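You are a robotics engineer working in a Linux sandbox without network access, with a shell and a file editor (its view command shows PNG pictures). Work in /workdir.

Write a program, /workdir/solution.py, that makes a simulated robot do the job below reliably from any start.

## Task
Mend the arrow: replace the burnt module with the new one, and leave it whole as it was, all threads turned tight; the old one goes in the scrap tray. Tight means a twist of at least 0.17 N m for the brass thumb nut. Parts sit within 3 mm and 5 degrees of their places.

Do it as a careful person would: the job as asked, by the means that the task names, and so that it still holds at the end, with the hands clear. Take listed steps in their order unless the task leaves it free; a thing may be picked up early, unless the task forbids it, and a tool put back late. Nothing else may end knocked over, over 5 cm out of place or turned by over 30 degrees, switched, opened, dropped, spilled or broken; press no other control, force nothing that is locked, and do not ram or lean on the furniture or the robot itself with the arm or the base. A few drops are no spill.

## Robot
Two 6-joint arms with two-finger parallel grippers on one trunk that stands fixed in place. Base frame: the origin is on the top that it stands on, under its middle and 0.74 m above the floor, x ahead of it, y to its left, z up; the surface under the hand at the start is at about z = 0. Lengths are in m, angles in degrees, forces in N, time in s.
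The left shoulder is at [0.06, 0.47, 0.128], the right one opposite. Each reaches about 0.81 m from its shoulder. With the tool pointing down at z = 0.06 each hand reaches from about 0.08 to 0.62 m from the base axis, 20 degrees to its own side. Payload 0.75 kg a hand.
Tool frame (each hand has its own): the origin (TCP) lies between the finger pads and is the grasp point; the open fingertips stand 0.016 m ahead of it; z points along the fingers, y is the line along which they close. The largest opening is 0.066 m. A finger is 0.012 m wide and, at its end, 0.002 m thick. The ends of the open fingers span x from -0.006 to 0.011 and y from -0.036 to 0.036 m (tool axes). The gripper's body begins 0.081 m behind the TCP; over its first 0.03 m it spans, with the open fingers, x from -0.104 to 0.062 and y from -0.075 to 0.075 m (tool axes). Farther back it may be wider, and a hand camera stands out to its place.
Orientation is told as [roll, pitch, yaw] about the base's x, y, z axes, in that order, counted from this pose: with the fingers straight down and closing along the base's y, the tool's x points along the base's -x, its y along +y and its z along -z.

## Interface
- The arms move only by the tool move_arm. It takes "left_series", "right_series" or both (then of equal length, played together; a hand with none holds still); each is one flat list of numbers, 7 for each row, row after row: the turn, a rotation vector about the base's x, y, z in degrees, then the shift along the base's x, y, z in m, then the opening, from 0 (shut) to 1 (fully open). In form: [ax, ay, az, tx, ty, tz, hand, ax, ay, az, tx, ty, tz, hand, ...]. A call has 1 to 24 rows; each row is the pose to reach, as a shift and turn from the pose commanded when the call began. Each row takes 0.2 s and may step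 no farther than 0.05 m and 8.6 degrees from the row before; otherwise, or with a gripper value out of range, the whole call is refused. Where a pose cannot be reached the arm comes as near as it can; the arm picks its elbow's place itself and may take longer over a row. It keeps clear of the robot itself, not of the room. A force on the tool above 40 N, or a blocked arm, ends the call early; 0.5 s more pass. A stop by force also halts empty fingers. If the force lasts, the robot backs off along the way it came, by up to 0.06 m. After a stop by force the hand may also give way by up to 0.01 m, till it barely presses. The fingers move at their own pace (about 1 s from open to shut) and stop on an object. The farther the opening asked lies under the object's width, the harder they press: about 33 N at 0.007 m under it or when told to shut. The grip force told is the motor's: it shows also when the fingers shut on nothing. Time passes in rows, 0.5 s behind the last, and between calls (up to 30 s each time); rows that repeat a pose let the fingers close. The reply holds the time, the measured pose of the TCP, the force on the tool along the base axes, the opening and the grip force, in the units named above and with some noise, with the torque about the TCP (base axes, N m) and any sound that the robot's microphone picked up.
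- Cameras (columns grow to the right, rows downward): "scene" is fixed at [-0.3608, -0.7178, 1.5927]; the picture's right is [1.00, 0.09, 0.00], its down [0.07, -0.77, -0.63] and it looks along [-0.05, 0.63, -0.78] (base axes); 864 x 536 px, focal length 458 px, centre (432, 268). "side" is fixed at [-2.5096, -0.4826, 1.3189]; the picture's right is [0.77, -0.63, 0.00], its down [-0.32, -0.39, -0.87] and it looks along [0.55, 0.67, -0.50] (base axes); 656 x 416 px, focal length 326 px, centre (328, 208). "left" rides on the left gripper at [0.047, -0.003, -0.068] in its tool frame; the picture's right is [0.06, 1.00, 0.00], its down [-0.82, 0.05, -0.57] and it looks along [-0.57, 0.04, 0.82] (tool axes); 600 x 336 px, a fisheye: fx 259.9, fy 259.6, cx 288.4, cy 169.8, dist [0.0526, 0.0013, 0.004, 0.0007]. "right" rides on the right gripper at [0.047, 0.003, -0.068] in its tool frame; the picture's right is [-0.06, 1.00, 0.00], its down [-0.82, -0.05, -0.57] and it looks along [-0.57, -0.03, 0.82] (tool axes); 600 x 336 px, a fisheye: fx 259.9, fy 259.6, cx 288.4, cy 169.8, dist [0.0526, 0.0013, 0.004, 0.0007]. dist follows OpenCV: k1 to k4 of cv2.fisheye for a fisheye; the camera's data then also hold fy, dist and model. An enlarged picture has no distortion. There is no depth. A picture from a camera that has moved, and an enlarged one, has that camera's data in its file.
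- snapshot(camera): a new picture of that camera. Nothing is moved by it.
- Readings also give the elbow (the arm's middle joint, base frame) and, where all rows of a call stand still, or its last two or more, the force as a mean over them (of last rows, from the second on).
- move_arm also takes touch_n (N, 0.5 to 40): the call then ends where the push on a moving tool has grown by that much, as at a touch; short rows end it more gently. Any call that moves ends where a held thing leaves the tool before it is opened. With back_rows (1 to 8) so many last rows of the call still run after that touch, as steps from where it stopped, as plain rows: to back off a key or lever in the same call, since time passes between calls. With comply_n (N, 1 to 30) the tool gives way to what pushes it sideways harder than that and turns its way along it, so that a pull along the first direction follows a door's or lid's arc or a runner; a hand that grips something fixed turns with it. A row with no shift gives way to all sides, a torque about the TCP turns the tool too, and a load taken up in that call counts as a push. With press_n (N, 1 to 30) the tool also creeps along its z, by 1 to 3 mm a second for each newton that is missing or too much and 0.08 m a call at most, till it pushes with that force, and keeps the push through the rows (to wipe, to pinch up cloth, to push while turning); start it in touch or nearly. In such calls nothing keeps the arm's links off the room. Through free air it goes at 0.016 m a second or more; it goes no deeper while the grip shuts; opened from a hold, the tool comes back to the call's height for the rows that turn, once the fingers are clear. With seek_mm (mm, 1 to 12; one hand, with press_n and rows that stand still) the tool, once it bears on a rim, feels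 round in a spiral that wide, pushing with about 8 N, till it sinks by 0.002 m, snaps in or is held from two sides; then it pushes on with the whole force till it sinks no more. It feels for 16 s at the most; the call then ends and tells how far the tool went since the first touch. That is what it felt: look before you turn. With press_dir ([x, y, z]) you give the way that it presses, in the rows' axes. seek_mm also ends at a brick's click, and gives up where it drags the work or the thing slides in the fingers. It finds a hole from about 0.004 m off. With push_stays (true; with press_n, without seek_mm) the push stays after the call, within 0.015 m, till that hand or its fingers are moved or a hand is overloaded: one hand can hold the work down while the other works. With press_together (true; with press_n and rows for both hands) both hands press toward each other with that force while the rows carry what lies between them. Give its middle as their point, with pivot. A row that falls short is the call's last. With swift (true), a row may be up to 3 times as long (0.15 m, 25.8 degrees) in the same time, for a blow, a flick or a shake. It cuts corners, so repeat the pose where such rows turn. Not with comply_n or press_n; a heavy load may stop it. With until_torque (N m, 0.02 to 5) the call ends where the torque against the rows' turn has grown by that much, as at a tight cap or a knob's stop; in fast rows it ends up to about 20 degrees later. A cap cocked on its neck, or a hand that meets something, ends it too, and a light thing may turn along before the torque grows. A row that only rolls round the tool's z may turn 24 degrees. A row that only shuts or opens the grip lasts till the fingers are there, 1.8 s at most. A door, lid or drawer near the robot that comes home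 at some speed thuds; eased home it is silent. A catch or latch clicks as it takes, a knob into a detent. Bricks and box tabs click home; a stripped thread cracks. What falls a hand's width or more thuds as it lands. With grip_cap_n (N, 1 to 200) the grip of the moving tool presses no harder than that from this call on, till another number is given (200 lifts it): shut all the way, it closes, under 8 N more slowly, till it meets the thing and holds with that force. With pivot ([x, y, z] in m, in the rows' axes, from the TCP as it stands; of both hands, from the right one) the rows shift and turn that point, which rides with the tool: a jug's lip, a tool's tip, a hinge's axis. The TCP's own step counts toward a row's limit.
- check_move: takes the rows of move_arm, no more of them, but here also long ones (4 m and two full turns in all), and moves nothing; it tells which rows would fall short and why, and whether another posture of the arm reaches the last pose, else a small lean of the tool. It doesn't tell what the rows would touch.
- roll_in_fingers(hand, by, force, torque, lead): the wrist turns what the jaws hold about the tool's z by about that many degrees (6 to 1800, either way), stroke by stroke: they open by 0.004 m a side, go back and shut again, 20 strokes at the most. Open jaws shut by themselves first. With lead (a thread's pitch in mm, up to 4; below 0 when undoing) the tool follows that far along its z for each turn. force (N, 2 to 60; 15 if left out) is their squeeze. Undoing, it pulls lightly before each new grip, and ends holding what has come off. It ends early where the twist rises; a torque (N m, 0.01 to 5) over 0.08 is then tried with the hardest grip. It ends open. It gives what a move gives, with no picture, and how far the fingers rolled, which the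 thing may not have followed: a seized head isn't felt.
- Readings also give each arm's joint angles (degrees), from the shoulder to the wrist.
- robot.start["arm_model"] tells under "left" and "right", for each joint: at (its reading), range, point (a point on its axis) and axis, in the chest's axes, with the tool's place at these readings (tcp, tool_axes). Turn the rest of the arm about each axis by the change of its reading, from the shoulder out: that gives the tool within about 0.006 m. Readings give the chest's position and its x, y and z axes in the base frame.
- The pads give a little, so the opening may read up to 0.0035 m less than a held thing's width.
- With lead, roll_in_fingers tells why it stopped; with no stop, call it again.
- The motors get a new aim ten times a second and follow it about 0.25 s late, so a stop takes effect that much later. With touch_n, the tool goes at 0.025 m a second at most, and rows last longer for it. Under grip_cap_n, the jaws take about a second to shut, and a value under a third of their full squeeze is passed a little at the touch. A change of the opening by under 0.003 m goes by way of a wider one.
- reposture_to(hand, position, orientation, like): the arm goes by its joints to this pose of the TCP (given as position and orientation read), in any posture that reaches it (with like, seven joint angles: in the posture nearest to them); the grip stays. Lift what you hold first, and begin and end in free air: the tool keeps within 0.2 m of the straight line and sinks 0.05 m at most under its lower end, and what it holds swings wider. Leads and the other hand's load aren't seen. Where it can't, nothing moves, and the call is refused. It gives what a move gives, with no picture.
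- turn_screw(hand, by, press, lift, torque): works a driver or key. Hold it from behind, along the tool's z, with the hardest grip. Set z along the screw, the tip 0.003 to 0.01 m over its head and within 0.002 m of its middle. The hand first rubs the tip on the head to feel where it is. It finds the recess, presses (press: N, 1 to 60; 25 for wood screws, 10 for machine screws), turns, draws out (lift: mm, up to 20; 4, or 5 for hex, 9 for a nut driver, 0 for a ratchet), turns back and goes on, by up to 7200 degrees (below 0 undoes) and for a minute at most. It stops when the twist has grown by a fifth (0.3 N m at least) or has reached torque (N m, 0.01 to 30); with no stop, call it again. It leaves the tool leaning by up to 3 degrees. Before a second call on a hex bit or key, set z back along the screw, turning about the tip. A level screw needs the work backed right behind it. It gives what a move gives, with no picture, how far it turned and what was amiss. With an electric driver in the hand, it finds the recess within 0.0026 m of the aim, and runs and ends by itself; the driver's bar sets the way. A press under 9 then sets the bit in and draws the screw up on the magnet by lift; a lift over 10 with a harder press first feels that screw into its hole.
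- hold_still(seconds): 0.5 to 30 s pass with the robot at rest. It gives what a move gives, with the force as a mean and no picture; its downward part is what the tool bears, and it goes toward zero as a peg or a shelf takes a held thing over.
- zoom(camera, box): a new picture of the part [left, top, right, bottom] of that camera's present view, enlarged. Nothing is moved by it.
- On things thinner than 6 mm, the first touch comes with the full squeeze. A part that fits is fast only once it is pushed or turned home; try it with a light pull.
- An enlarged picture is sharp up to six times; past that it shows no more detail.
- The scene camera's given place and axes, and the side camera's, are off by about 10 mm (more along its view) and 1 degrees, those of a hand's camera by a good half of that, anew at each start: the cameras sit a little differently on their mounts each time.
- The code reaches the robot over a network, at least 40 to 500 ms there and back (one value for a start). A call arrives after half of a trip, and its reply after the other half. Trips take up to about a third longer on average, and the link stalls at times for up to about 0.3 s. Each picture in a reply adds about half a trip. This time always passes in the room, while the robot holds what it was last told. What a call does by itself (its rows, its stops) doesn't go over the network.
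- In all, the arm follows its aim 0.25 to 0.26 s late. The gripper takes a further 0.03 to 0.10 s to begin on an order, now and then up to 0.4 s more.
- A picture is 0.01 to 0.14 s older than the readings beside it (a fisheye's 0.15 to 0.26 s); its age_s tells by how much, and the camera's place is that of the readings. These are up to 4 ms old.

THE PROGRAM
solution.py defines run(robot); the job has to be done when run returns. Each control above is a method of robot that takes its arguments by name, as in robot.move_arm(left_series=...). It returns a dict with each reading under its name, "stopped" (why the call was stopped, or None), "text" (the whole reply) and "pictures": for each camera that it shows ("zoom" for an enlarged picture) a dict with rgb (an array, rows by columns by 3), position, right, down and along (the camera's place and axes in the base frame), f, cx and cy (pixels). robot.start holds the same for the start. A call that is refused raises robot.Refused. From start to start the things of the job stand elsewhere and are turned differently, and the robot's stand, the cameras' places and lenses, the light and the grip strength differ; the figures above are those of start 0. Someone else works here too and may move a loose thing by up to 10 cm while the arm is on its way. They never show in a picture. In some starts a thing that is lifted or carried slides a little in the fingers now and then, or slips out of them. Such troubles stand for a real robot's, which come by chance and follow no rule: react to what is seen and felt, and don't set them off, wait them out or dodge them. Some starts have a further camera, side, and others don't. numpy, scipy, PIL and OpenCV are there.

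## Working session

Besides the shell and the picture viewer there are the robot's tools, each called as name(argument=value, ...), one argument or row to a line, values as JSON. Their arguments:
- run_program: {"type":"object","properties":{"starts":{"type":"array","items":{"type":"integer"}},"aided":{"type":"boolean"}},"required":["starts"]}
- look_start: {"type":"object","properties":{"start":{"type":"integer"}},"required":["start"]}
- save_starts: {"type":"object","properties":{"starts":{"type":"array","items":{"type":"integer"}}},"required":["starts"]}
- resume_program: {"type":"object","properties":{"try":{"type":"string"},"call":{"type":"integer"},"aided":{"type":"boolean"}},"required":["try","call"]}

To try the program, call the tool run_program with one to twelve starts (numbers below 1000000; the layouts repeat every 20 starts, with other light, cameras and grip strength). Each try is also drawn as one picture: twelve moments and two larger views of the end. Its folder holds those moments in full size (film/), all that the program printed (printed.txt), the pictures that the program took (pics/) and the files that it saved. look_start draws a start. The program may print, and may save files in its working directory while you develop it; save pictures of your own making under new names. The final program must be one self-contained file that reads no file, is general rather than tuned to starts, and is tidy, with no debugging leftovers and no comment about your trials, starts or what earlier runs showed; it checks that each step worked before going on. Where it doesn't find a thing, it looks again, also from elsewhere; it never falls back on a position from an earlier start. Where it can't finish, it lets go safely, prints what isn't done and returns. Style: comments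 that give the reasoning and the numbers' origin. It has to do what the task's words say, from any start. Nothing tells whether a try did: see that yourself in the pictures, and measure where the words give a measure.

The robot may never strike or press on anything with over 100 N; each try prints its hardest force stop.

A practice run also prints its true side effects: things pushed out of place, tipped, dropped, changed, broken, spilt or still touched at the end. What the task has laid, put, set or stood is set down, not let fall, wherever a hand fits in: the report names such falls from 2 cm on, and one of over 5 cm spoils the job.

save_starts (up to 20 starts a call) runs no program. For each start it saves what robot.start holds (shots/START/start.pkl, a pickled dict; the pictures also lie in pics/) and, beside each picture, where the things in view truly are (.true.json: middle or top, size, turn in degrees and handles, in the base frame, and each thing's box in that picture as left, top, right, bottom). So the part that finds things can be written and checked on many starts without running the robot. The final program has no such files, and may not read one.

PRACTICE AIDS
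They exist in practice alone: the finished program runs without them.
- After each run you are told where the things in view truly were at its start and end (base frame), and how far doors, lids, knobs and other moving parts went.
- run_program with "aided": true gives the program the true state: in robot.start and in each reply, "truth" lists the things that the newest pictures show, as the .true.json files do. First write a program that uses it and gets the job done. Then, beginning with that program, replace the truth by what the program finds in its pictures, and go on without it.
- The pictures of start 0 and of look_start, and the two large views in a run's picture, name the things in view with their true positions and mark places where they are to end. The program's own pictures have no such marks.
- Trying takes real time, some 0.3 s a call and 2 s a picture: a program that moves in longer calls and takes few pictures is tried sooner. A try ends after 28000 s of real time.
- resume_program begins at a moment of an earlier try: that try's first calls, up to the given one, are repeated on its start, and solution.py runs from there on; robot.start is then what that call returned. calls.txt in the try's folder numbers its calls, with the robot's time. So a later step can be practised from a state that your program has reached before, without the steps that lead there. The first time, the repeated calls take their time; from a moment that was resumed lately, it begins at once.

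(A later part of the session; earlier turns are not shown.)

```bash
cd /workdir; cat dev/c_things.py; cat dev/e_exp.py; cat dev/x4.py; cat dev/logger.py
```

```text
# ---------------------------------------------------------------- the things

# Every thing's frame has its origin in the middle of its underside. The board's x runs from the
# arrow to the hood; hood and module sit on it with the same axes.
BOARD_SIZE = np.array([240, 132, 12]) * MM
HOOD_SIZE = np.array([48, 92, 28]) * MM
MODULE_SIZE = np.array([24, 46, 19]) * MM
TRAY_SIZE = np.array([110, 90, 24]) * MM
NUT_RADIUS, NUT_HEIGHT = 12.5 * MM, 14 * MM
HOOD_SEAT = shift(75 * MM, 0, 12 * MM)
NUT_SEAT = shift(75 * MM, -25 * MM, 40 * MM)
# The arrow's strokes: 8 mm wide, 16 mm high, with a half-round top.
STROKES = np.array([[(-68, 18), (12, 18)], [(-68, -18), (12, -18)], [(-110, 0), (-61, 47)], [(-110, 0), (-61, -47)]]) * MM


def board_model(eye):
    rows = [box_outline(eye, BOARD_SIZE, LIGHT, 1, corner=12 * MM, step=3 * MM, axes=(0, 1))]
    up = np.array([0, 0, 1.0])
    for a, b in np.pad(STROKES, ((0, 0), (0, 0), (0, 1))):
        along = (b - a) / norm(b - a)
        side = np.cross(up, along) * 4 * MM
        section = [side * np.cos(t) + up * (24 + 4 * np.sin(t)) * MM for t in np.linspace(0, np.pi, 9)]
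        section += [side + up * 12 * MM, up * 12 * MM - side]
        outline = bar_outline(eye, a + along * 12 * MM, b - along * 5 * MM, section, YELLOW, -1, 3 * MM)
        rows.append(outline[outline[:, 2] > 20 * MM])       # their feet lie in shadow and blur
    return np.vstack(rows)


CELL = 2 * MM                               # of the maps of the bench
MAP_X = np.arange(-0.06, 0.62, CELL)        # all of the bench that the hands can work on
MAP_Y = np.arange(-0.50, 0.50, CELL)


def from_above(view, height):
    """The picture's channels on a level plane, as maps over MAP_X and MAP_Y, and where it shows it."""
    pixels = view.pixels(grid(MAP_X, MAP_Y, [height])).reshape(len(MAP_X), len(MAP_Y), 2)
    seen = view.shows(pixels)
    maps = [cv2.remap(c, pixels.astype(np.float32), None, cv2.INTER_LINEAR) for c in view.channels]
    return maps, seen


def ramp(values, low, high):
    return np.clip((values - low) / (high - low), 0, 1).astype(np.float32)


def stamp(shapes, yaw, half):
    """A map tile, `half` cells to each side, of weighted polygons turned by yaw."""
    tile = np.zeros((2 * half + 1,) * 2, np.float32)
    for corners, weight in shapes:
        cells = apply(spin(z=yaw), np.pad(corners, ((0, 0), (0, 1))))[:, 1::-1] / CELL + half
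        cv2.fillPoly(tile, [np.round(cells * 16).astype(np.int32)], float(weight), shift=4)
    return tile


def oblong(width, length, x=0.0, y=0.0):
    return np.array([(-1, -1), (1, -1), (1, 1), (-1, 1)]) * [width / 2, length / 2] + [x, y]


def matches(layers, yaws, half, count, least):
    """The best places and turns for a pattern. layers: pairs of a map and the shapes sought in it."""
    best = np.full(layers[0][0].shape, -np.inf, np.float32)
    turn = np.zeros_like(best)
    for yaw in yaws:
        score = 0
        for values, shapes in layers:
            tile = stamp(shapes, yaw, half)
            score = score + cv2.filter2D(values, -1, tile / np.maximum(tile, 0).sum(), borderType=cv2.BORDER_CONSTANT)
        turn[score > best] = yaw
        best = np.maximum(best, score)
    found = []
    while len(found) < count and best.max() / len(layers) > least:
        i, j = np.unravel_index(best.argmax(), best.shape)
        found.append(flat(MAP_X[i], MAP_Y[j], turn[i, j]))
        cv2.circle(best, (int(j), int(i)), half // 2, -np.inf, -1)
    return found


def board_guesses(view):
    """Where a yellow arrow on a dark plate of the board's size lies in the picture."""
    maps, seen = from_above(view, 18 * MM)
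    yellow = cv2.GaussianBlur(ramp(maps[YELLOW], 0.12, 0.3) * seen, (0, 0), 1.5)
    dark = (ramp(maps[LIGHT], 0.9, 0.6) - 0.5) * seen
    strokes = [(np.array([a + side, b + side, b - side, a - side]), 1) for a, b in STROKES
               for side in [(b - a)[::-1] * [-1, 1] / norm(b - a) * 6 * MM]]
    plate = oblong(*BOARD_SIZE[:2])
    return matches([(yellow, [(plate, -0.15)] + strokes), (dark, [(plate * 1.25, -1), (plate, 1)])],
                   np.arange(0, 360, 8) * DEG, 88, 3, 0.15)
from scipy.optimize import least_squares
np.set_printoptions(suppress=True,linewidth=200,precision=2)
def tool(x,y,z,yaw=0.0,lean=0.0): return flat(x,y,yaw,z)@spin(y=lean)@DOWN
def calibrate(arm,sightings,board,sure):
    def misses(x):
        b=board@flat(*x[6:]); o=[]
        for q,seen,cov in sightings:
            d=gap(inverse(b)@arm.kinematics(q+x[:6])[0]@arm.mount@seen,np.eye(4))
            o.append(d/np.sqrt(np.diag(cov)+np.array([.5*MM]*3+[.15*DEG]*3)**2))
        return np.r_[np.concatenate(o),x[:6]/(np.array([1,1.2,1.2,3,3,3])*DEG)/3,x[6:]/sure]
    s=least_squares(misses,np.r_[arm.offset,0,0,0],loss='soft_l1',x_scale=.01)
    arm.offset=s.x[:6]; print('offset',arm.offset/DEG,'res',s.fun[:-9].reshape(-1,6).std(0))
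    return board@flat(*s.x[6:])
def setup(robot):
    L,R=Arm(robot,'left'),Arm(robot,'right')
    R.move(tool(.26,-.22,.2,0,20*DEG)); L.move(tool(.24,.2,.2,0,20*DEG))
    st=View(robot.start['pictures']['left']); v=L.look(); 
    L.mount,fit=find_mount([(st,robot.start['left_opening']),(v,L.opening),(L.look([135,30,465,336]),L.opening)],L.mount); print(fit.share,L.mount[:3,3]*1000)
    v=L.look()
    for g in board_guesses(v):
        fit=fit_edges([(v,board_model)],g,[.02,.02,.03,.1,.1,.1],.06); print('guess',g[:3,3],yaw_of(g)/DEG,fit.share,fit.count,fit.pose[:3,3])
        if fit.share>.6: break
    S=[(v.q,inverse(v.pose)@fit.pose,fit.covariance)]
    B=calibrate(L,S,flat(*fit.pose[:2,3],yaw_of(fit.pose)),np.array([.1,.1,1]))
    for P in (tool(.02,0,.14,np.pi/2,10*DEG),tool(-.03,.0,.10,np.pi/2-.8,10*DEG),tool(.075,-.02,.10,np.pi/2,0)):
        L.move(B@P); print('miss',gap(B@P,L.pose)*1000)
        v=L.look(); fit=fit_edges([(v,board_model)],B,[.01,.01,.01,.05,.05,.05],.04,[(B@HOOD_SEAT,HOOD_SIZE)]); print(fit.share,fit.count,gap(fit.pose,B)*1000)
        S.append((v.q,inverse(v.pose)@fit.pose,fit.covariance)); B=calibrate(L,S,B,np.array([.1,.1,1]))
    print('board',B[:3,3]*1000,yaw_of(B)/DEG)
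    return L,R,B
def relook(L,B,hid=True):
    v=L.look(); fit=fit_edges([(v,board_model)],B,[.003,.003,.001,.005,.005,.02],.02,[(B@HOOD_SEAT,HOOD_SIZE)] if hid else []); print('relook',round(fit.share,2),fit.count,gap(fit.pose,B)*1000); return fit.pose
def rel(L,B,P): return gap(inverse(B)@L.pose,P)*[1000,1000,1000,57.3,57.3,57.3]
import pickle
def roll(L,q6,grip=None,**kw):
    c=L.q+L.lead; d=q6*DEG-c[5]; n=int(abs(d)/DEG/20)+1
    L.send([c+np.eye(6)[5]*d*k/n for k in list(range(1,n+1))+[n]],grip,**kw)
    L.lead=np.clip(L.lead,-DEAD_BAND,DEAD_BAND)
def truth(robot,names=('nut','board','hood','module')):
    return [(t['name'][-6:],t['centre'],t['yaw'],t['tilt']) for t in robot.log[-1][2].get('truth',[]) if any(n in t['name'] for n in names)]
def keep(robot,name,L,R,**kw):
    n=len(robot.log)-1; print('CHECKPOINT',name,'call',n)
    pickle.dump(([{k:v for k,v in a.__dict__.items() if k not in('robot','reply')} for a in (L,R)],kw),open(name+'.pkl','wb'))
def load(robot,path):
    arms,kw=pickle.load(open('/workdir/runs/'+path+'.pkl','rb')); out=[]
    for d in arms:
        a=Arm.__new__(Arm); a.__dict__.update(d); a.robot=robot; out.append(a)
    return *out,kw
def leaning(x,y,z,psi,theta,rho):
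    # tips at x,y,z; wrist towards heading psi, by theta from upright; rho=0: fisheye on the lower side
    return shift(x,y,z)@spin(z=psi)@spin(y=theta)@spin(z=np.pi)@DOWN@spin(z=rho)@shift(z=-.016)
def rows_to(A,*poses):
    o=A.kinematics(A.command)[0]; sag=A.command-A.q-A.lead; rows=[]
    for P in poses:
        q=A.posture(P)
        if q is None: return None
        d=gap(A.kinematics(q+sag)[0],o); rows+=[*(d[3:]/DEG),*d[:3],A.grip]
    return [float(v) for v in rows]
def run(robot):
    L,R,B=setup(robot)
    G=tool(.075,-.025,.059,np.pi/2)
    for dz in (.02,0):
        P=shift(z=dz)@G
        L.move(B@P,step=.005); k=L.settle(B@P); B=relook(L,B)
    L.set_grip(.65)
    for s in range(9):
        roll(L,-145)
        if s%2==0:
            p=L.pose; goal=flat(*(B@G)[:2,3],yaw_of(p@DOWN),.059+min(.006,.0008*s))@DOWN; L.settle(goal)
        L.set_grip(0.0,grip_cap_n=200)
        roll(L,145 if s<8 else 94)
        if s<8: L.set_grip(.65)
    L.look([170,20,430,280]); print(truth(robot))
    L.move(shift(z=.02)@L.pose,step=.003); print(L.force)
    L.look([170,20,430,280]); print(truth(robot)); robot.zoom(camera='scene',box=[400,240,560,400])
    L.move(B@tool(.075,-.06,.10,np.pi/2)); L.look(); L.look([170,20,430,280])
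    L.move(tool(.36,.17,.08,.4),tool(.36,.17,.03,.4)); L.settle(tool(.36,.17,.03,.4)); L.look(); print(truth(robot))
    print('before touch',L.q/DEG,L.force)
    L.send([q+L.lead for q in L.line(L.q,tool(.36,.17,-.005,.4),.002)],None,touch_n=4); print(L.reply['text'],L.pose[:3,3])
    L.look(); print(truth(robot))
    L.set_grip(.65); print('after open',L.q/DEG,L.force,L.pose[:3,3]); L.look([170,20,430,280])
    L.move(tool(.36,.17,.09,.4),step=.01); L.look(); print(truth(robot))
    H=tool(.075,0,.038,np.pi/2)
    L.move(B@shift(z=.06)@H,grip=1); B=relook(L,B); L.look([170,20,430,280])
    L.move(B@shift(z=.025)@H,step=.01); L.settle(B@shift(z=.025)@H); B=relook(L,B); L.look([170,0,430,260])
    L.move(B@H,step=.005); L.settle(B@H); B=relook(L,B)
    keep(robot,'athood',L,R,B=B)
    L.set_grip(0.,grip_cap_n=20); print(L.opening,rel(L,B,H)); L.look(); L.look([170,0,430,260])
    for dz in (.01,.025,.045):
        L.move(B@shift(z=dz)@H,step=.003); print(rel(L,B,shift(z=dz)@H),L.force,L.opening); L.look([135,0,465,330]); print(truth(robot))
    robot.zoom(camera='scene',box=[400,240,560,400])
    L.move(tool(.37,.27,.09,.4),tool(.37,.27,.04,.4)); L.settle(tool(.37,.27,.04,.4))
    L.send([q+L.lead for q in L.line(L.q,tool(.37,.27,.005,.4),.002)],None,touch_n=4); print(L.reply['stopped'],L.pose[:3,3])
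    L.set_grip(1.); L.move(tool(.37,.27,.09,.4),step=.01); L.look(); print(truth(robot))
    L.move(B@tool(.075,.0,.09,np.pi/2)); B=relook(L,B,False); L.look([170,20,430,280]); print([t for t in robot.log[-1][2]['truth'] if 'module' in t['name']])
    robot.zoom(camera='scene',box=[420,280,520,380])
    keep(robot,'open',L,R,B=B)
    L.move(B@tool(.075,.012,.06,np.pi/2)); L.look([170,0,430,260])
    L.move(B@tool(.075,.012,.07,0)); L.look([170,0,430,260])
import pickle as _pk, time as _tm, cv2 as _cv
class Logged:
    def __init__(s,robot):
        s._r=robot; s.start=robot.start; s.Refused=robot.Refused; s.log=[('start',{},s._pack(robot.start))]
    def _pack(s,r):
        o={k:v for k,v in r.items() if k!='pictures'}
        o['pictures']={c:{k:(_cv.imencode('.png',v)[1] if k=='rgb' else v) for k,v in p.items()} for c,p in r.get('pictures',{}).items() if c not in('scene','side')}
        return o
    def __getattr__(s,n):
        f=getattr(s._r,n)
        def g(**kw):
            r=f(**kw); s.log.append((n,kw,s._pack(r))); return r
        return g
    def dump(s):
        _pk.dump(s.log,open('log.pkl','wb'))
_run=run
def run(robot):
    r=Logged(robot)
    try: _run(r)
    finally: r.dump()
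```

```bash
cd /workdir; cat dev/t13.py; cat dev/x5.py; cat dev/lib.py; cat dev/dbg.py; ls runs; ls runs/010_start16; cat runs/010_start16/printed.txt | cut -c1-400
```

```text
exec(open('lib.py').read())
import json,glob,itertools
def leaning(x,y,z,psi,theta,rho): return shift(x,y,z)@spin(z=psi)@spin(y=theta)@spin(z=np.pi)@DOWN@spin(z=rho)@shift(z=-.016)
def boxes(op):
    o=op/2*1000; B=[(-6,9,-o-7,o+7,0,12),(-10,12,-o-12,o+12,12,25),(-17,17,-o-18,o+18,25,45),(-26,26,-o-25,o+25,45,85),(-20,20,-75,75,85,112),(-32,28,-35,35,85,140),(25,64,-12,12,78,102),(-116,-30,-24,24,103,145),(-40,40,-40,40,140,230)]
    B=np.array(B,float)/1000; lo=np.c_[B[:,0],B[:,2],.016-B[:,5]]; hi=np.c_[B[:,1],B[:,3],.016-B[:,4]]; return lo,hi
def pts(op):
    lo,hi=boxes(op); return np.vstack([grid(*[np.linspace(a,b,int((b-a)/.012)+2) for a,b in zip(l,h)]) for l,h in zip(lo,hi)])
PR=pts(0)
def dist(P,pose,op):
    lo,hi=boxes(op); p=apply(inverse(pose),P)[:,None]; return np.linalg.norm(np.maximum(np.maximum(lo-p,p-hi),0),axis=2).min()
lefts={'std':leaning(.075,.016,.020,-np.pi/2,0,0),'+y20':leaning(.075,.016,.020,np.pi/2,20*DEG,0),'+y30':leaning(.075,.016,.020,np.pi/2,30*DEG,0),'-y20':leaning(.075,.016,.020,-np.pi/2,20*DEG,0),'-y30':leaning(.075,.016,.020,-np.pi/2,30*DEG,0),'-x30':leaning(.072,.016,.020,np.pi,30*DEG,0),'-x40':leaning(.072,.016,.020,np.pi,40*DEG,0)}
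print(apply(lefts['std'],[.045,0,-.068]))
for name,Lp in lefts.items():
    op=.054 if 'x' in name else .036; res=[]
    for yp,psi,th,rho in itertools.product((-.04,-.02,0,.016,.035),(-60,-30,0,30,60),(25,35,45,55),(0,45,90,135,180,-135,-90,-45)):
        P=leaning(.111,yp,.012,psi*DEG,th*DEG,rho*DEG); W=apply(P,PR); far=PR[:,2]<-.055
        low=W[far,2].min()
        if low<.025: continue
        c=min(dist(W[PR[:,2]<-.02],shift(z=dz)@Lp,op) for dz in (0,.02,.04))
        res.append((round(c*1000),yp,psi,th,rho,round(low*1000)))
    print(name)
    for yp in (-.04,-.02,0,.016,.035): print('  ',sorted([r for r in res if r[1]==yp],reverse=True)[:4])
def run(robot):
    L,R=Arm(robot,'left'),Arm(robot,'right')
    sc=View(robot.start['pictures']['scene']); print(sc.pose,sc.focal,sc.size)
    L.move(tool(.25,.35,.25))
    p=np.array([.33,-.08,.09]); mid=p+[0,0,.09]
    ray=mid-sc.pose[:3,3]; ray/=norm(ray); psi=np.arctan2(ray[1],ray[0]); th=np.arcsin(-ray[2]); print(psi/DEG,th/DEG)
    out=[]
    for grip in (0.,.36):
      for rho in (0,90,180,-90):
        P=leaning(*p,psi,th,rho*DEG)
        if R.posture(P) is None: print('no',rho); continue
        R.move(P,grip=grip,wait=6)
        c=sc.pixels(apply(R.pose,[0,0,-.08])); h=sc.focal[0]*.14/norm(mid-sc.pose[:3,3])
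        z=robot.zoom(camera='scene',box=[int(c[0]-h),int(c[1]-h),int(c[0]+h),int(c[1]+h)])['pictures']['zoom']
        out.append((grip,rho,R.pose,z))
    pickle.dump(out,open('shape.pkl','wb'))
for f in ('a_base','b_vision','c_things','d_arm','dbg'): exec(open('/workdir/dev/'+f+'.py').read())
import pickle
class Fake:
    def __init__(s,L): s.start=L[0][2]
def cmds(L,side):
    A=Arm(Fake(L),side); C=frame(DOWN[:3,:3],A.pose[:3,3]); out=[]
    for i,(n,kw,r) in enumerate(L):
        if n=='move_arm' and kw.get(side+'_series'):
            s=np.array(kw[side+'_series']).reshape(-1,7)
            C=frame(spin(*s[-1,:3]*DEG)[:3,:3]@C[:3,:3],C[:3,3]+s[-1,3:6])
            q0=A.q; A.read(r); qc=A.joints_for(C,A.q)
            out.append((i,q0,A.q,qc,r))
    return out
import pickle, cv2, numpy as np
np.set_printoptions(suppress=True,linewidth=200,precision=2)
def save(n,img): cv2.imwrite('/workdir/pics/'+n+'.png',np.ascontiguousarray(img[...,::-1]))
def readlog(run):
    L=pickle.load(open(f'/workdir/runs/{run}/log.pkl','rb'))
    for n,kw,r in L:
        for c,p in r['pictures'].items(): p['rgb']=cv2.imdecode(p['rgb'],1)
    return L
def tile(ims,cols):
    h=max(i.shape[0] for i in ims); w=max(i.shape[1] for i in ims)
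    o=np.zeros((h*((len(ims)+cols-1)//cols),w*min(cols,len(ims)),3),np.uint8)
    for k,i in enumerate(ims): o[k//cols*h:k//cols*h+i.shape[0],k%cols*w:k%cols*w+i.shape[1]]=i
    return o
def overlay(view,pose,model,sc=1.0,img=None,text='',col=(255,0,255),hidden_by=()):
    if img is None:
        img=np.clip(view.rgb*210,0,255).astype(np.uint8); img[view.masked,2]=90
        img=cv2.resize(img,None,fx=sc,fy=sc,interpolation=cv2.INTER_CUBIC)
    if model is not None:
        rows=model(apply(inverse(pose),view.pose[:3,3])); P=apply(pose,rows[:,:3]); uv=view.pixels(P); ok=view.shows(uv)
        for box in hidden_by: ok&=~behind_box(view.pose[:3,3],P,*box,margin=.0015)
        if ok.any():
            rows=rows[ok]; uv=uv[ok]
            q,n,w=seek_edges(view,inverse(view.pose)@pose,rows,0.006*view.focal[0]); good=(abs(((q-uv)*n).sum(1))/view.focal[0]<.004)&(w>.25)
            for p,g in zip((uv+.5)*sc-.5,good): cv2.circle(img,tuple(np.round(p*16).astype(int)),14,(0,255,0) if g else col,-1,cv2.LINE_AA,4)
    if text: cv2.putText(img,text,(4,img.shape[0]-6),0,.45,(255,255,0),1,cv2.LINE_AA)
    return img
002_start16
003_start16
004_start16
004_start2
004_start5
005_start16
006_start16
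006_start2
007_start16
008_start16
009_start16
010_start16
011_start16
012_start16
013_start16
athood.pkl
calls.txt
film
film.png
log.pkl
open.pkl
pics
printed.txt
solution.py
0.9739583333333334 [ 44.52  -7.74 -68.3 ]
guess [0.22 0.15 0.  ] -64.00000997688738 0.8740740740740741 236 [0.22 0.15 0.  ]
offset [ 0.03  0.16  0.13 -0.88 -0.55  0.06] res [0. 0. 0. 0. 0. 0.]
miss [-0.42 -1.14 -0.61 -8.94 -5.43 -3.3 ]
0.8807339449541285 192 [ -3.92   1.1   -0.94 -19.05  26.96   4.66]
offset [ 0.04  0.26 -0.35 -2.67  0.24 -2.58] res [0.04 0.09 0.1  1.66 0.18 0.09]
miss [ 0.5  -0.45 -0.19  2.58  2.08  0.45]
0.8952879581151832 171 [-1.54  1.8  -0.02  0.55  1.07 -0.93]
offset [ 0.    0.42 -0.56 -2.67  0.42 -2.49] res [1.71 0.48 0.12 1.44 0.17 0.09]
miss [  0.23   0.07   3.51  -4.87 -10.31   6.88]
0.8298969072164949 161 [ 0.55 -0.54  0.2  -0.41  3.87  1.05]
offset [ 0.    0.46 -0.61 -2.64  0.35 -2.44] res [1.72 0.45 0.12 1.35 0.17 0.15]
board [232.7  159.98   0.  ] -63.11669207172107
relook 0.89 161 [ 0.39 -0.23 -0.11 -0.93  2.34 -1.81]
relook 0.9 131 [ 0.01 -0.26  0.13 -0.28  0.71 -0.7 ]
[(' board', [0.227, 0.157, 0.024], -63.0, 0), ('y hood', [0.261, 0.091, 0.026], -63.0, 0), ('module', [0.163, -0.119, 0.01], 80.0, 0), ('mb nut', [0.239, 0.079, 0.053], -33.0, 1)]
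[ 0.07 -1.14 -5.21]
[(' board', [0.227, 0.157, 0.024], -63.0, 0), ('y hood', [0.261, 0.091, 0.026], -63.0, 0), ('module', [0.163, -0.119, 0.01], 80.0, 0), ('mb nut', [0.238, 0.08, 0.071], -32.0, 2)]
[(' board', [0.227, 0.157, 0.024], -63.0, 0), ('y hood', [0.261, 0.091, 0.026], -63.0, 0), ('module', [0.163, -0.119, 0.01], 80.0, 0), ('mb nut', [0.354, 0.166, 0.019], -36.0, 1)]
before touch [ 44.82  21.01 100.41   3.12  57.8   69.96] [-0.4  0.   2.3]
clock: 204.1
left_position: [0.3543, 0.1652, 0.0191]
left_orientation: [-1.5, 2.3, 26.9]
left_wrist_force: [1.4, -1.7, 0.1]
left_wrist_torque: [-0.07, -0.06, -0.02]
left_opening: 0.0241
left_finger_force: 33.1
left_joint angles: [44.8, 22.5, 0.0, 100.6, 3.2, 56.2, 69.8]
left_elbow: [0.18, 0.3509, 0.3829]
right_position: [0.2552, -0.2273, 0.2032]
right_orientation: [0.4, 19.3, -0.7]
right_wrist_force: [-0.3, -0.4, 0.0]
right_wrist_torque: [0.01, 0.02, 0.0]
right_opening: 0.066
right_finger_force: 0.1
right_joint angles: [42.6, -0.4, 0.0, 97.5, 13.5, 96.8, 43.3]
right_elbow: [0.1019, -0.431, 0.428]
left joints allow a turn about the tool's z of: [240.0, -100.0]
chest position: [0.0001, -0.0, 0.1279]
chest axes: [[1.0, 0.0, 0.0], [0.0, 1.0, 0.0], [0.0, 0.0, 1.0]]
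stopped in row 9 (left hand): the force on the tool changed by as much as was asked; the commanded pose now lies on the row's line, as far along as the tool got [0.36 0.17 0.02]
[(' board', [0.227, 0.157, 0.024], -63.0, 0), ('y hood', [0.261, 0.091, 0.026], -63.0, 0), ('module', [0.163, -0.119, 0.01], 80.0, 0), ('mb nut', [0.355, 0.165, 0.007], -36.0, 1)]
after open [ 44.75  22.44 100.65   3.23  56.88  69.96] [-0.88  0.69 -0.29] [0.36 0.17 0.02]
[(' board', [0.227, 0.157, 0.024], -63.0, 0), ('y hood', [0.261, 0.091, 0.026], -63.0, 0), ('module', [0.163, -0.119, 0.01], 80.0, 0), ('mb nut', [0.355, 0.165, 0.007], -36.0, 0)]
relook 0.77 127 [ 0.04  0.81  0.01  0.78 -0.41 12.48]
relook 0.75 81 [-0.07 -0.14  0.02  0.67  0.65  0.39]
relook 0.95 57 [-0.06 -0.04  0.02  0.17  0.37 -0.97]
CHECKPOINT athood call 129
0.0472 [-0.6   1.05 -0.34  0.06  0.29  0.44]
[-1.28  0.25 -1.3   0.09  0.31  0.1 ] [ 1.09 -1.01 -5.14] 0.0472
[(' board', [0.227, 0.157, 0.024], -63.0, 0), ('y hood', [0.26, 0.091, 0.035], -63.0, 0), ('module', [0.163, -0.119, 0.01], 80.0, 0), ('mb nut', [0.355, 0.165, 0.007], -36.0, 0)]
[ 0.6   0.37 -1.06  0.06 -0.09 -0.1 ] [ 0.45 -0.8  -5.2 ] 0.0472
[(' board', [0.227, 0.157, 0.024], -63.0, 0), ('y hood', [0.261, 0.09, 0.05], -63.0, 1), ('module', [0.163, -0.119, 0.01], 80.0, 0), ('mb nut', [0.355, 0.165, 0.007], -36.0, 0), ('module', [0.275, 0.098, 0.022], -63.0, 0)]
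[ 0.69  0.13  0.72  0.13 -0.09  0.16] [ 0.87 -0.62 -4.92] 0.0472
[(' board', [0.227, 0.157, 0.024], -63.0, 0), ('y hood', [0.261, 0.089, 0.072], -63.0, 1), ('module', [0.163, -0.119, 0.01], 80.0, 0), ('mb nut', [0.355, 0.165, 0.007], -36.0, 0), ('module', [0.275, 0.098, 0.022], -63.0, 0)]
stopped in row 10 (left hand): the force on the tool changed by as much as was asked; the commanded pose now lies on the row's line, as far along as the tool got [0.37 0.27 0.03]
[(' board', [0.227, 0.157, 0.024], -63.0, 0), ('y hood', [0.364, 0.267, 0.014], -67.0, 0), ('module', [0.163, -0.119, 0.01], 80.0, 0), ('mb nut', [0.355, 0.165, 0.007], -36.0, 0), ('module', [0.275, 0.098, 0.022], -63.0, 0)]
relook 0.81 144 [-0.07  0.38 -0.07  0.41 -0.76  0.89]
[{'name': 'new module', 'centre': [0.163, -0.119, 0.01], 'size': [0.024, 0.046, 0.019], 'yaw': 80.0, 'tilt': 0, 'foot_top_z': [0.0, 0.019]}, {'name': 'burnt module', 'centre': [0.275, 0.098, 0.022], 'size': [0.024, 0.046, 0.019], 'yaw': -63.0, 'tilt': 0, 'foot_top_z': [0.012, 0.031]}]
CHECKPOINT open call 149
```

```bash
cd /workdir; cat runs/011_start16/printed.txt | cut -c1-300 | head -40; cat runs/012_start16/printed.txt | cut -c1-300 | head -60; ls runs/010_start16/pics | tail -20; cat mont.py
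```

```text
relook 0.78 89 [-0.22 -0.19  0.34  0.12  0.18 -0.93]
0.0228 [-0.37 -0.53 -0.54  0.22  0.08  0.13]
1 [-0.97 -1.33  0.91 -0.19  0.37 -0.06] [-3.3  3.6 -5.5] 0.0228 [] [(' board', [0.226, 0.157, 0.025], -63.0, 1), ('module', [0.274, 0.097, 0.024], -63.0, 0)]
2 [ 0.27  0.27  1.91 -0.18  0.17  0.15] [-1.   0.3 -7.2] 0.0228 [] [(' board', [0.227, 0.157, 0.026], -63.0, 1), ('module', [0.275, 0.098, 0.024], -63.0, 1)]
3 [ 0.94  1.06  3.86  0.14 -0.13  0.37] [ 3.7 -6.  -9.4] 0.0228 [] [(' board', [0.229, 0.157, 0.027], -63.0, 1), ('module', [0.276, 0.097, 0.026], -63.0, 1)]
4 [-1.26  0.56  7.58  0.14  0.19 -0.01] [ 1.5 -3.2 -9.7] 0.0228 [] [(' board', [0.227, 0.159, 0.031], -63.0, 1), ('module', [0.275, 0.099, 0.03], -63.0, 0)]
5 [-0.41 -1.43 10.04 -0.15  0.28 -0.3 ] [ 0.2  0.1 -9.5] 0.0228 [] [(' board', [0.226, 0.157, 0.033], -63.0, 1), ('module', [0.274, 0.097, 0.032], -63.0, 0)]
6 [-0.06  0.41 11.05 -0.15  0.18 -0.09] [ 1.4 -2.6 -9.7] 0.0228 [] [(' board', [0.229, 0.157, 0.036], -63.0, 1), ('module', [0.277, 0.097, 0.035], -63.0, 1)]
7 [ 1.14  0.69 15.11  0.19 -0.41  0.04] [  1.1  -1.8 -10.4] 0.0228 [] [(' board', [0.229, 0.157, 0.037], -63.0, 1), ('module', [0.276, 0.097, 0.037], -63.0, 1)]
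8 [ 0.02  0.51 15.82  0.18 -0.11 -0.06] [ 2.6 -3.4 -9.2] 0.0228 [] [(' board', [0.228, 0.158, 0.039], -63.0, 1), ('module', [0.275, 0.098, 0.038], -63.0, 1)]
9 [-0.75 -1.55 17.96 -0.22  0.07 -0.05] [ 0.9 -1.8 -9.5] 0.0228 [] [(' board', [0.226, 0.157, 0.041], -63.0, 1), ('module', [0.273, 0.098, 0.041], -63.0, 1)]
10 [-0.93 -1.22 20.28 -0.21  0.07 -0.03] [ 0.6 -1.4 -9.8] 0.0228 [] [(' board', [0.226, 0.158, 0.044], -63.0, 1), ('module', [0.273, 0.098, 0.043], -63.0, 1)]
11 [ 1.12  0.35 23.84  0.21 -0.11 -0.  ] [-0.9  1.2 -9. ] 0.0228 [] [(' board', [0.228, 0.157, 0.046], -63.0, 1), ('module', [0.276, 0.097, 0.046], -63.0, 1)]
12 [ 0.94  0.44 24.35  0.22 -0.21  0.  ] [  5.5 -10.4  -6.9] 0.0228 [] [(' board', [0.228, 0.157, 0.047], -63.0, 1), ('module', [0.276, 0.097, 0.046], -63.0, 1)]
13 [-1.36  0.3  24.39 -0.22  0.49 -0.1 ] [  0.4  -2.5 -11. ] 0.0228 [] [(' board', [0.227, 0.159, 0.048], -63.0, 1), ('module', [0.275, 0.099, 0.047], -63.0, 0)]
14 [-0.24  0.28 26.9  -0.19  0.08 -0.08] [ 1.  -1.1 -9.7] 0.0228 [] [(' board', [0.228, 0.158, 0.05], -63.0, 1), ('module', [0.275, 0.098, 0.049], -63.0, 1)]
15 [ 0.2  -0.72 30.76  0.14 -0.32  0.04] [ 1.4  0.4 -9.4] 0.0228 [] [(' board', [0.227, 0.157, 0.053], -63.0, 1), ('module', [0.274, 0.097, 0.053], -63.0, 1)]
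CHECKPOINT pulled call 42
right hand would fall short: row 1, 2 (row 1: the arm would meet the other arm; short by 0.008 m and 3.0 degrees; no clear posture reaches the last pose from here; it does with the tool turned by [13.0, 7.0, 0.0] degrees about the base axes)
0 0 0 ['right hand would fall short: row 1, 2 (row 1: the arm would meet the o', 'right hand would fall short: row 2 (row 2: the arm would meet the othe', 'OK', 'OK']
0 0 90 ['OK', 'OK', 'OK', 'OK']
0 0 180 ['OK', 'OK', 'OK', 'OK']
0 0 -90 ['right hand would fall short: row 1, 2 (row 1: joint 6 at its end (1 is', 'noik', 'OK', 'OK']
0 -30 0 ['right hand would fall short: row 1, 2 (row 1: the arm would meet the o', 'right hand would fall short: row 2 (row 2: the arm would meet the othe', 'OK', 'OK']
0 -30 90 ['OK', 'OK', 'OK', 'OK']
0 -30 180 ['OK', 'OK', 'OK', 'OK']
0 -30 -90 ['right hand would fall short: row 1, 2 (row 1: joint 6 at its end (1 is', 'right hand would fall short: row 1, 2 (row 1: joint 6 at its end (1 is', 'OK', 'OK']
0 -60 0 ['right hand would fall short: row 1, 2 (row 1: the arm would meet the o', 'right hand would fall short: row 2 (row 2: the arm would meet the othe', 'OK', 'OK']
0 -60 90 ['OK', 'OK', 'right hand would fall short: row 1, 2 (row 1: joint 6 at its end (1 is', "right hand would fall short: row 1, 2 (row 1: the arm can't take that "]
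0 -60 180 ['right hand would fall short: row 1, 2 (row 1: joint 6 at its end (1 is', 'right hand would fall short: row 1, 2 (row 1: joint 6 at its end (1 is', 'right hand would fall short: row 1, 2 (row 1: joint 6 at its end (1 is', 'right hand would fall short: row 1, 2 (row 1: joint 4 at its end (
0 -60 -90 ['OK', 'OK', 'OK', 'OK']
-0.025 0 0 ['right hand would fall short: row 2 (row 2: the arm would meet the othe', 'OK', 'OK', 'OK']
-0.025 0 90 ['OK', 'OK', 'OK', 'OK']
-0.025 0 180 ['OK', 'OK', 'OK', 'OK']
-0.025 0 -90 ['right hand would fall short: row 1, 2 (row 1: joint 6 at its end (1 is', 'noik', 'OK', 'OK']
-0.025 -30 0 ['right hand would fall short: row 2 (row 2: the arm would meet the othe', 'OK', 'OK', 'OK']
-0.025 -30 90 ['OK', 'OK', 'OK', 'OK']
-0.025 -30 180 ['OK', 'OK', 'OK', 'OK']
-0.025 -30 -90 ['right hand would fall short: row 1, 2 (row 1: joint 6 at its end (1 is', 'right hand would fall short: row 1, 2 (row 1: joint 6 at its end (1 is', 'OK', 'OK']
-0.025 -60 0 ['right hand would fall short: row 2 (row 2: the arm would meet the othe', 'OK', 'OK', 'OK']
-0.025 -60 90 ['OK', 'OK', 'right hand would fall short: row 1, 2 (row 1: joint 6 at its end (1 is', "right hand would fall short: row 1, 2 (row 1: the arm can't take that "]
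-0.025 -60 180 ['right hand would fall short: row 1, 2 (row 1: joint 6 at its end (1 is', 'right hand would fall short: row 1, 2 (row 1: joint 6 at its end (1 is', 'right hand would fall short: row 1, 2 (row 1: joint 6 at its end (1 is', 'right hand would fall short: row 1, 2 (row 1: joint 4 at its 
-0.025 -60 -90 ['OK', 'OK', 'OK', 'OK']
-0.055 0 0 ['OK', 'OK', 'OK', 'OK']
-0.055 0 90 ['OK', 'OK', 'OK', 'OK']
-0.055 0 180 ['OK', 'OK', 'OK', 'OK']
-0.055 0 -90 ['right hand would fall short: row 1, 2 (row 1: joint 6 at its end (1 is', 'noik', 'OK', 'OK']
-0.055 -30 0 ['OK', 'OK', 'OK', 'OK']
-0.055 -30 90 ['OK', 'OK', 'OK', 'OK']
-0.055 -30 180 ['OK', 'OK', 'OK', 'OK']
-0.055 -30 -90 ['right hand would fall short: row 1, 2 (row 1: joint 6 at its end (1 is', 'right hand would fall short: row 1, 2 (row 1: joint 6 at its end (1 is', 'OK', 'OK']
-0.055 -60 0 ['OK', 'OK', 'OK', 'OK']
-0.055 -60 90 ['OK', 'OK', 'right hand would fall short: row 1, 2 (row 1: joint 6 at its end (1 is', "right hand would fall short: row 1, 2 (row 1: the arm can't take that "]
-0.055 -60 180 ['right hand would fall short: row 1, 2 (row 1: joint 6 at its end (1 is', 'right hand would fall short: row 1, 2 (row 1: joint 6 at its end (1 is', 'right hand would fall short: row 1, 2 (row 1: joint 6 at its end (1 is', 'right hand would fall short: row 1, 2 (row 1: joint 4 at its 
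-0.055 -60 -90 ['OK', 'OK', 'OK', 'OK']
164_zoom.json
164_zoom.png
166_zoom.json
166_zoom.png
168_zoom.json
168_zoom.png
169_zoom.json
169_zoom.png
176_left.json
176_left.png
179_left.json
179_left.png
180_zoom.json
180_zoom.png
181_zoom.json
181_zoom.png
183_zoom.json
183_zoom.png
185_zoom.json
185_zoom.png
import sys
from PIL import Image, ImageDraw
def mont(out, files, cols=3, scale=1.0):
    ims=[Image.open(f).convert('RGB') for f in files]
    ims=[m.resize((int(m.width*scale),int(m.height*scale)),Image.LANCZOS) for m in ims]
    w=max(m.width for m in ims); rows=[ims[i:i+cols] for i in range(0,len(ims),cols)]
    H=sum(max(m.height for m in r) for r in rows)
    W=Image.new('RGB',(w*min(cols,len(ims)),H)); y=0;k=0
    for r in rows:
        for i,m in enumerate(r):
            W.paste(m,(w*i,y)); ImageDraw.Draw(W).text((w*i+3,y+3),files[k].split('/')[-1],fill=(255,0,255)); k+=1
        y+=max(m.height for m in r)
    W.save(out)
if __name__=='__main__':
    mont(sys.argv[1], sys.argv[4:], int(sys.argv[2]), float(sys.argv[3]))
```

View /workdir/runs/010_start16/film.png

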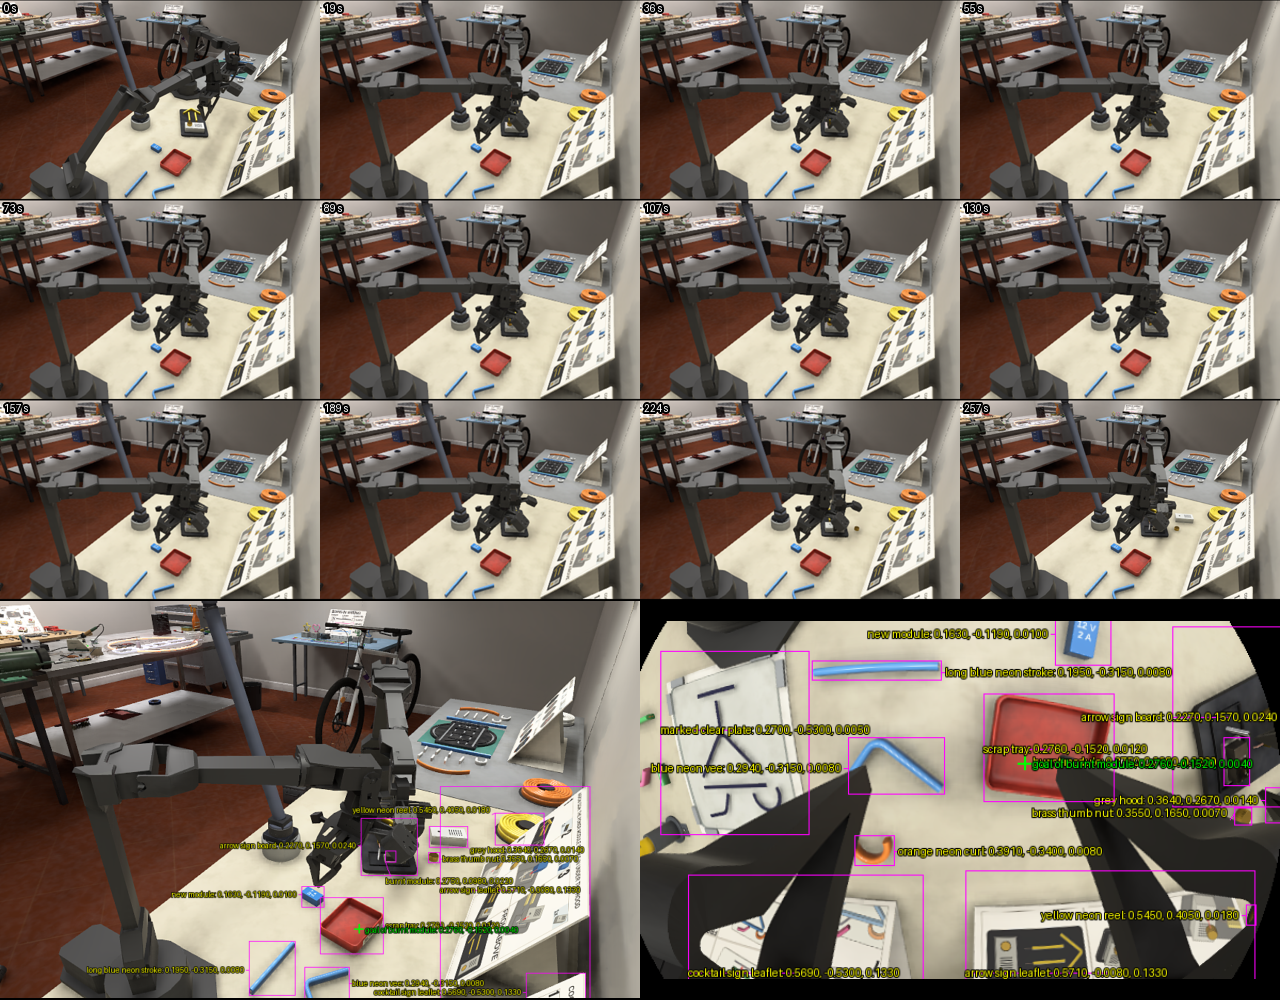

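```bash
cd /workdir; python3 mont.py pics/m.png 2 1.0 runs/010_start16/pics/180_zoom.png runs/010_start16/pics/181_zoom.png runs/010_start16/pics/183_zoom.png runs/010_start16/pics/185_zoom.png; ls runs/002_start16/pics runs/003_start16/pics | head -80; ls pics | head -80
```

```text
runs/002_start16/pics:
000_left.json
000_left.png
000_right.json
000_right.png
000_scene.json
000_scene.png
000_side.json
000_side.png
001_zoom.json
001_zoom.png
002_zoom.json
002_zoom.png
005_right.json
005_right.png
006_zoom.json
006_zoom.png
008_zoom.json
008_zoom.png
009_zoom.json
009_zoom.png
010_zoom.json
010_zoom.png
011_zoom.json
011_zoom.png
012_zoom.json
012_zoom.png
014_right.json
014_right.png
015_zoom.json
015_zoom.png

runs/003_start16/pics:
000_left.json
000_left.png
000_right.json
000_right.png
000_scene.json
000_scene.png
000_side.json
000_side.png
003_left.json
003_left.png
004_zoom.json
004_zoom.png
007_left.json
007_left.png
008_zoom.json
008_zoom.png
010_left.json
010_left.png
011_zoom.json
011_zoom.png
045_zoom.json
045_zoom.png
048_left.json
048_left.png
050_left.json
050_left.png
all_scene.png
leaf.png
m.png
m2.png
m_004_start16.png
m_004_start2.png
m_004_start5.png
```

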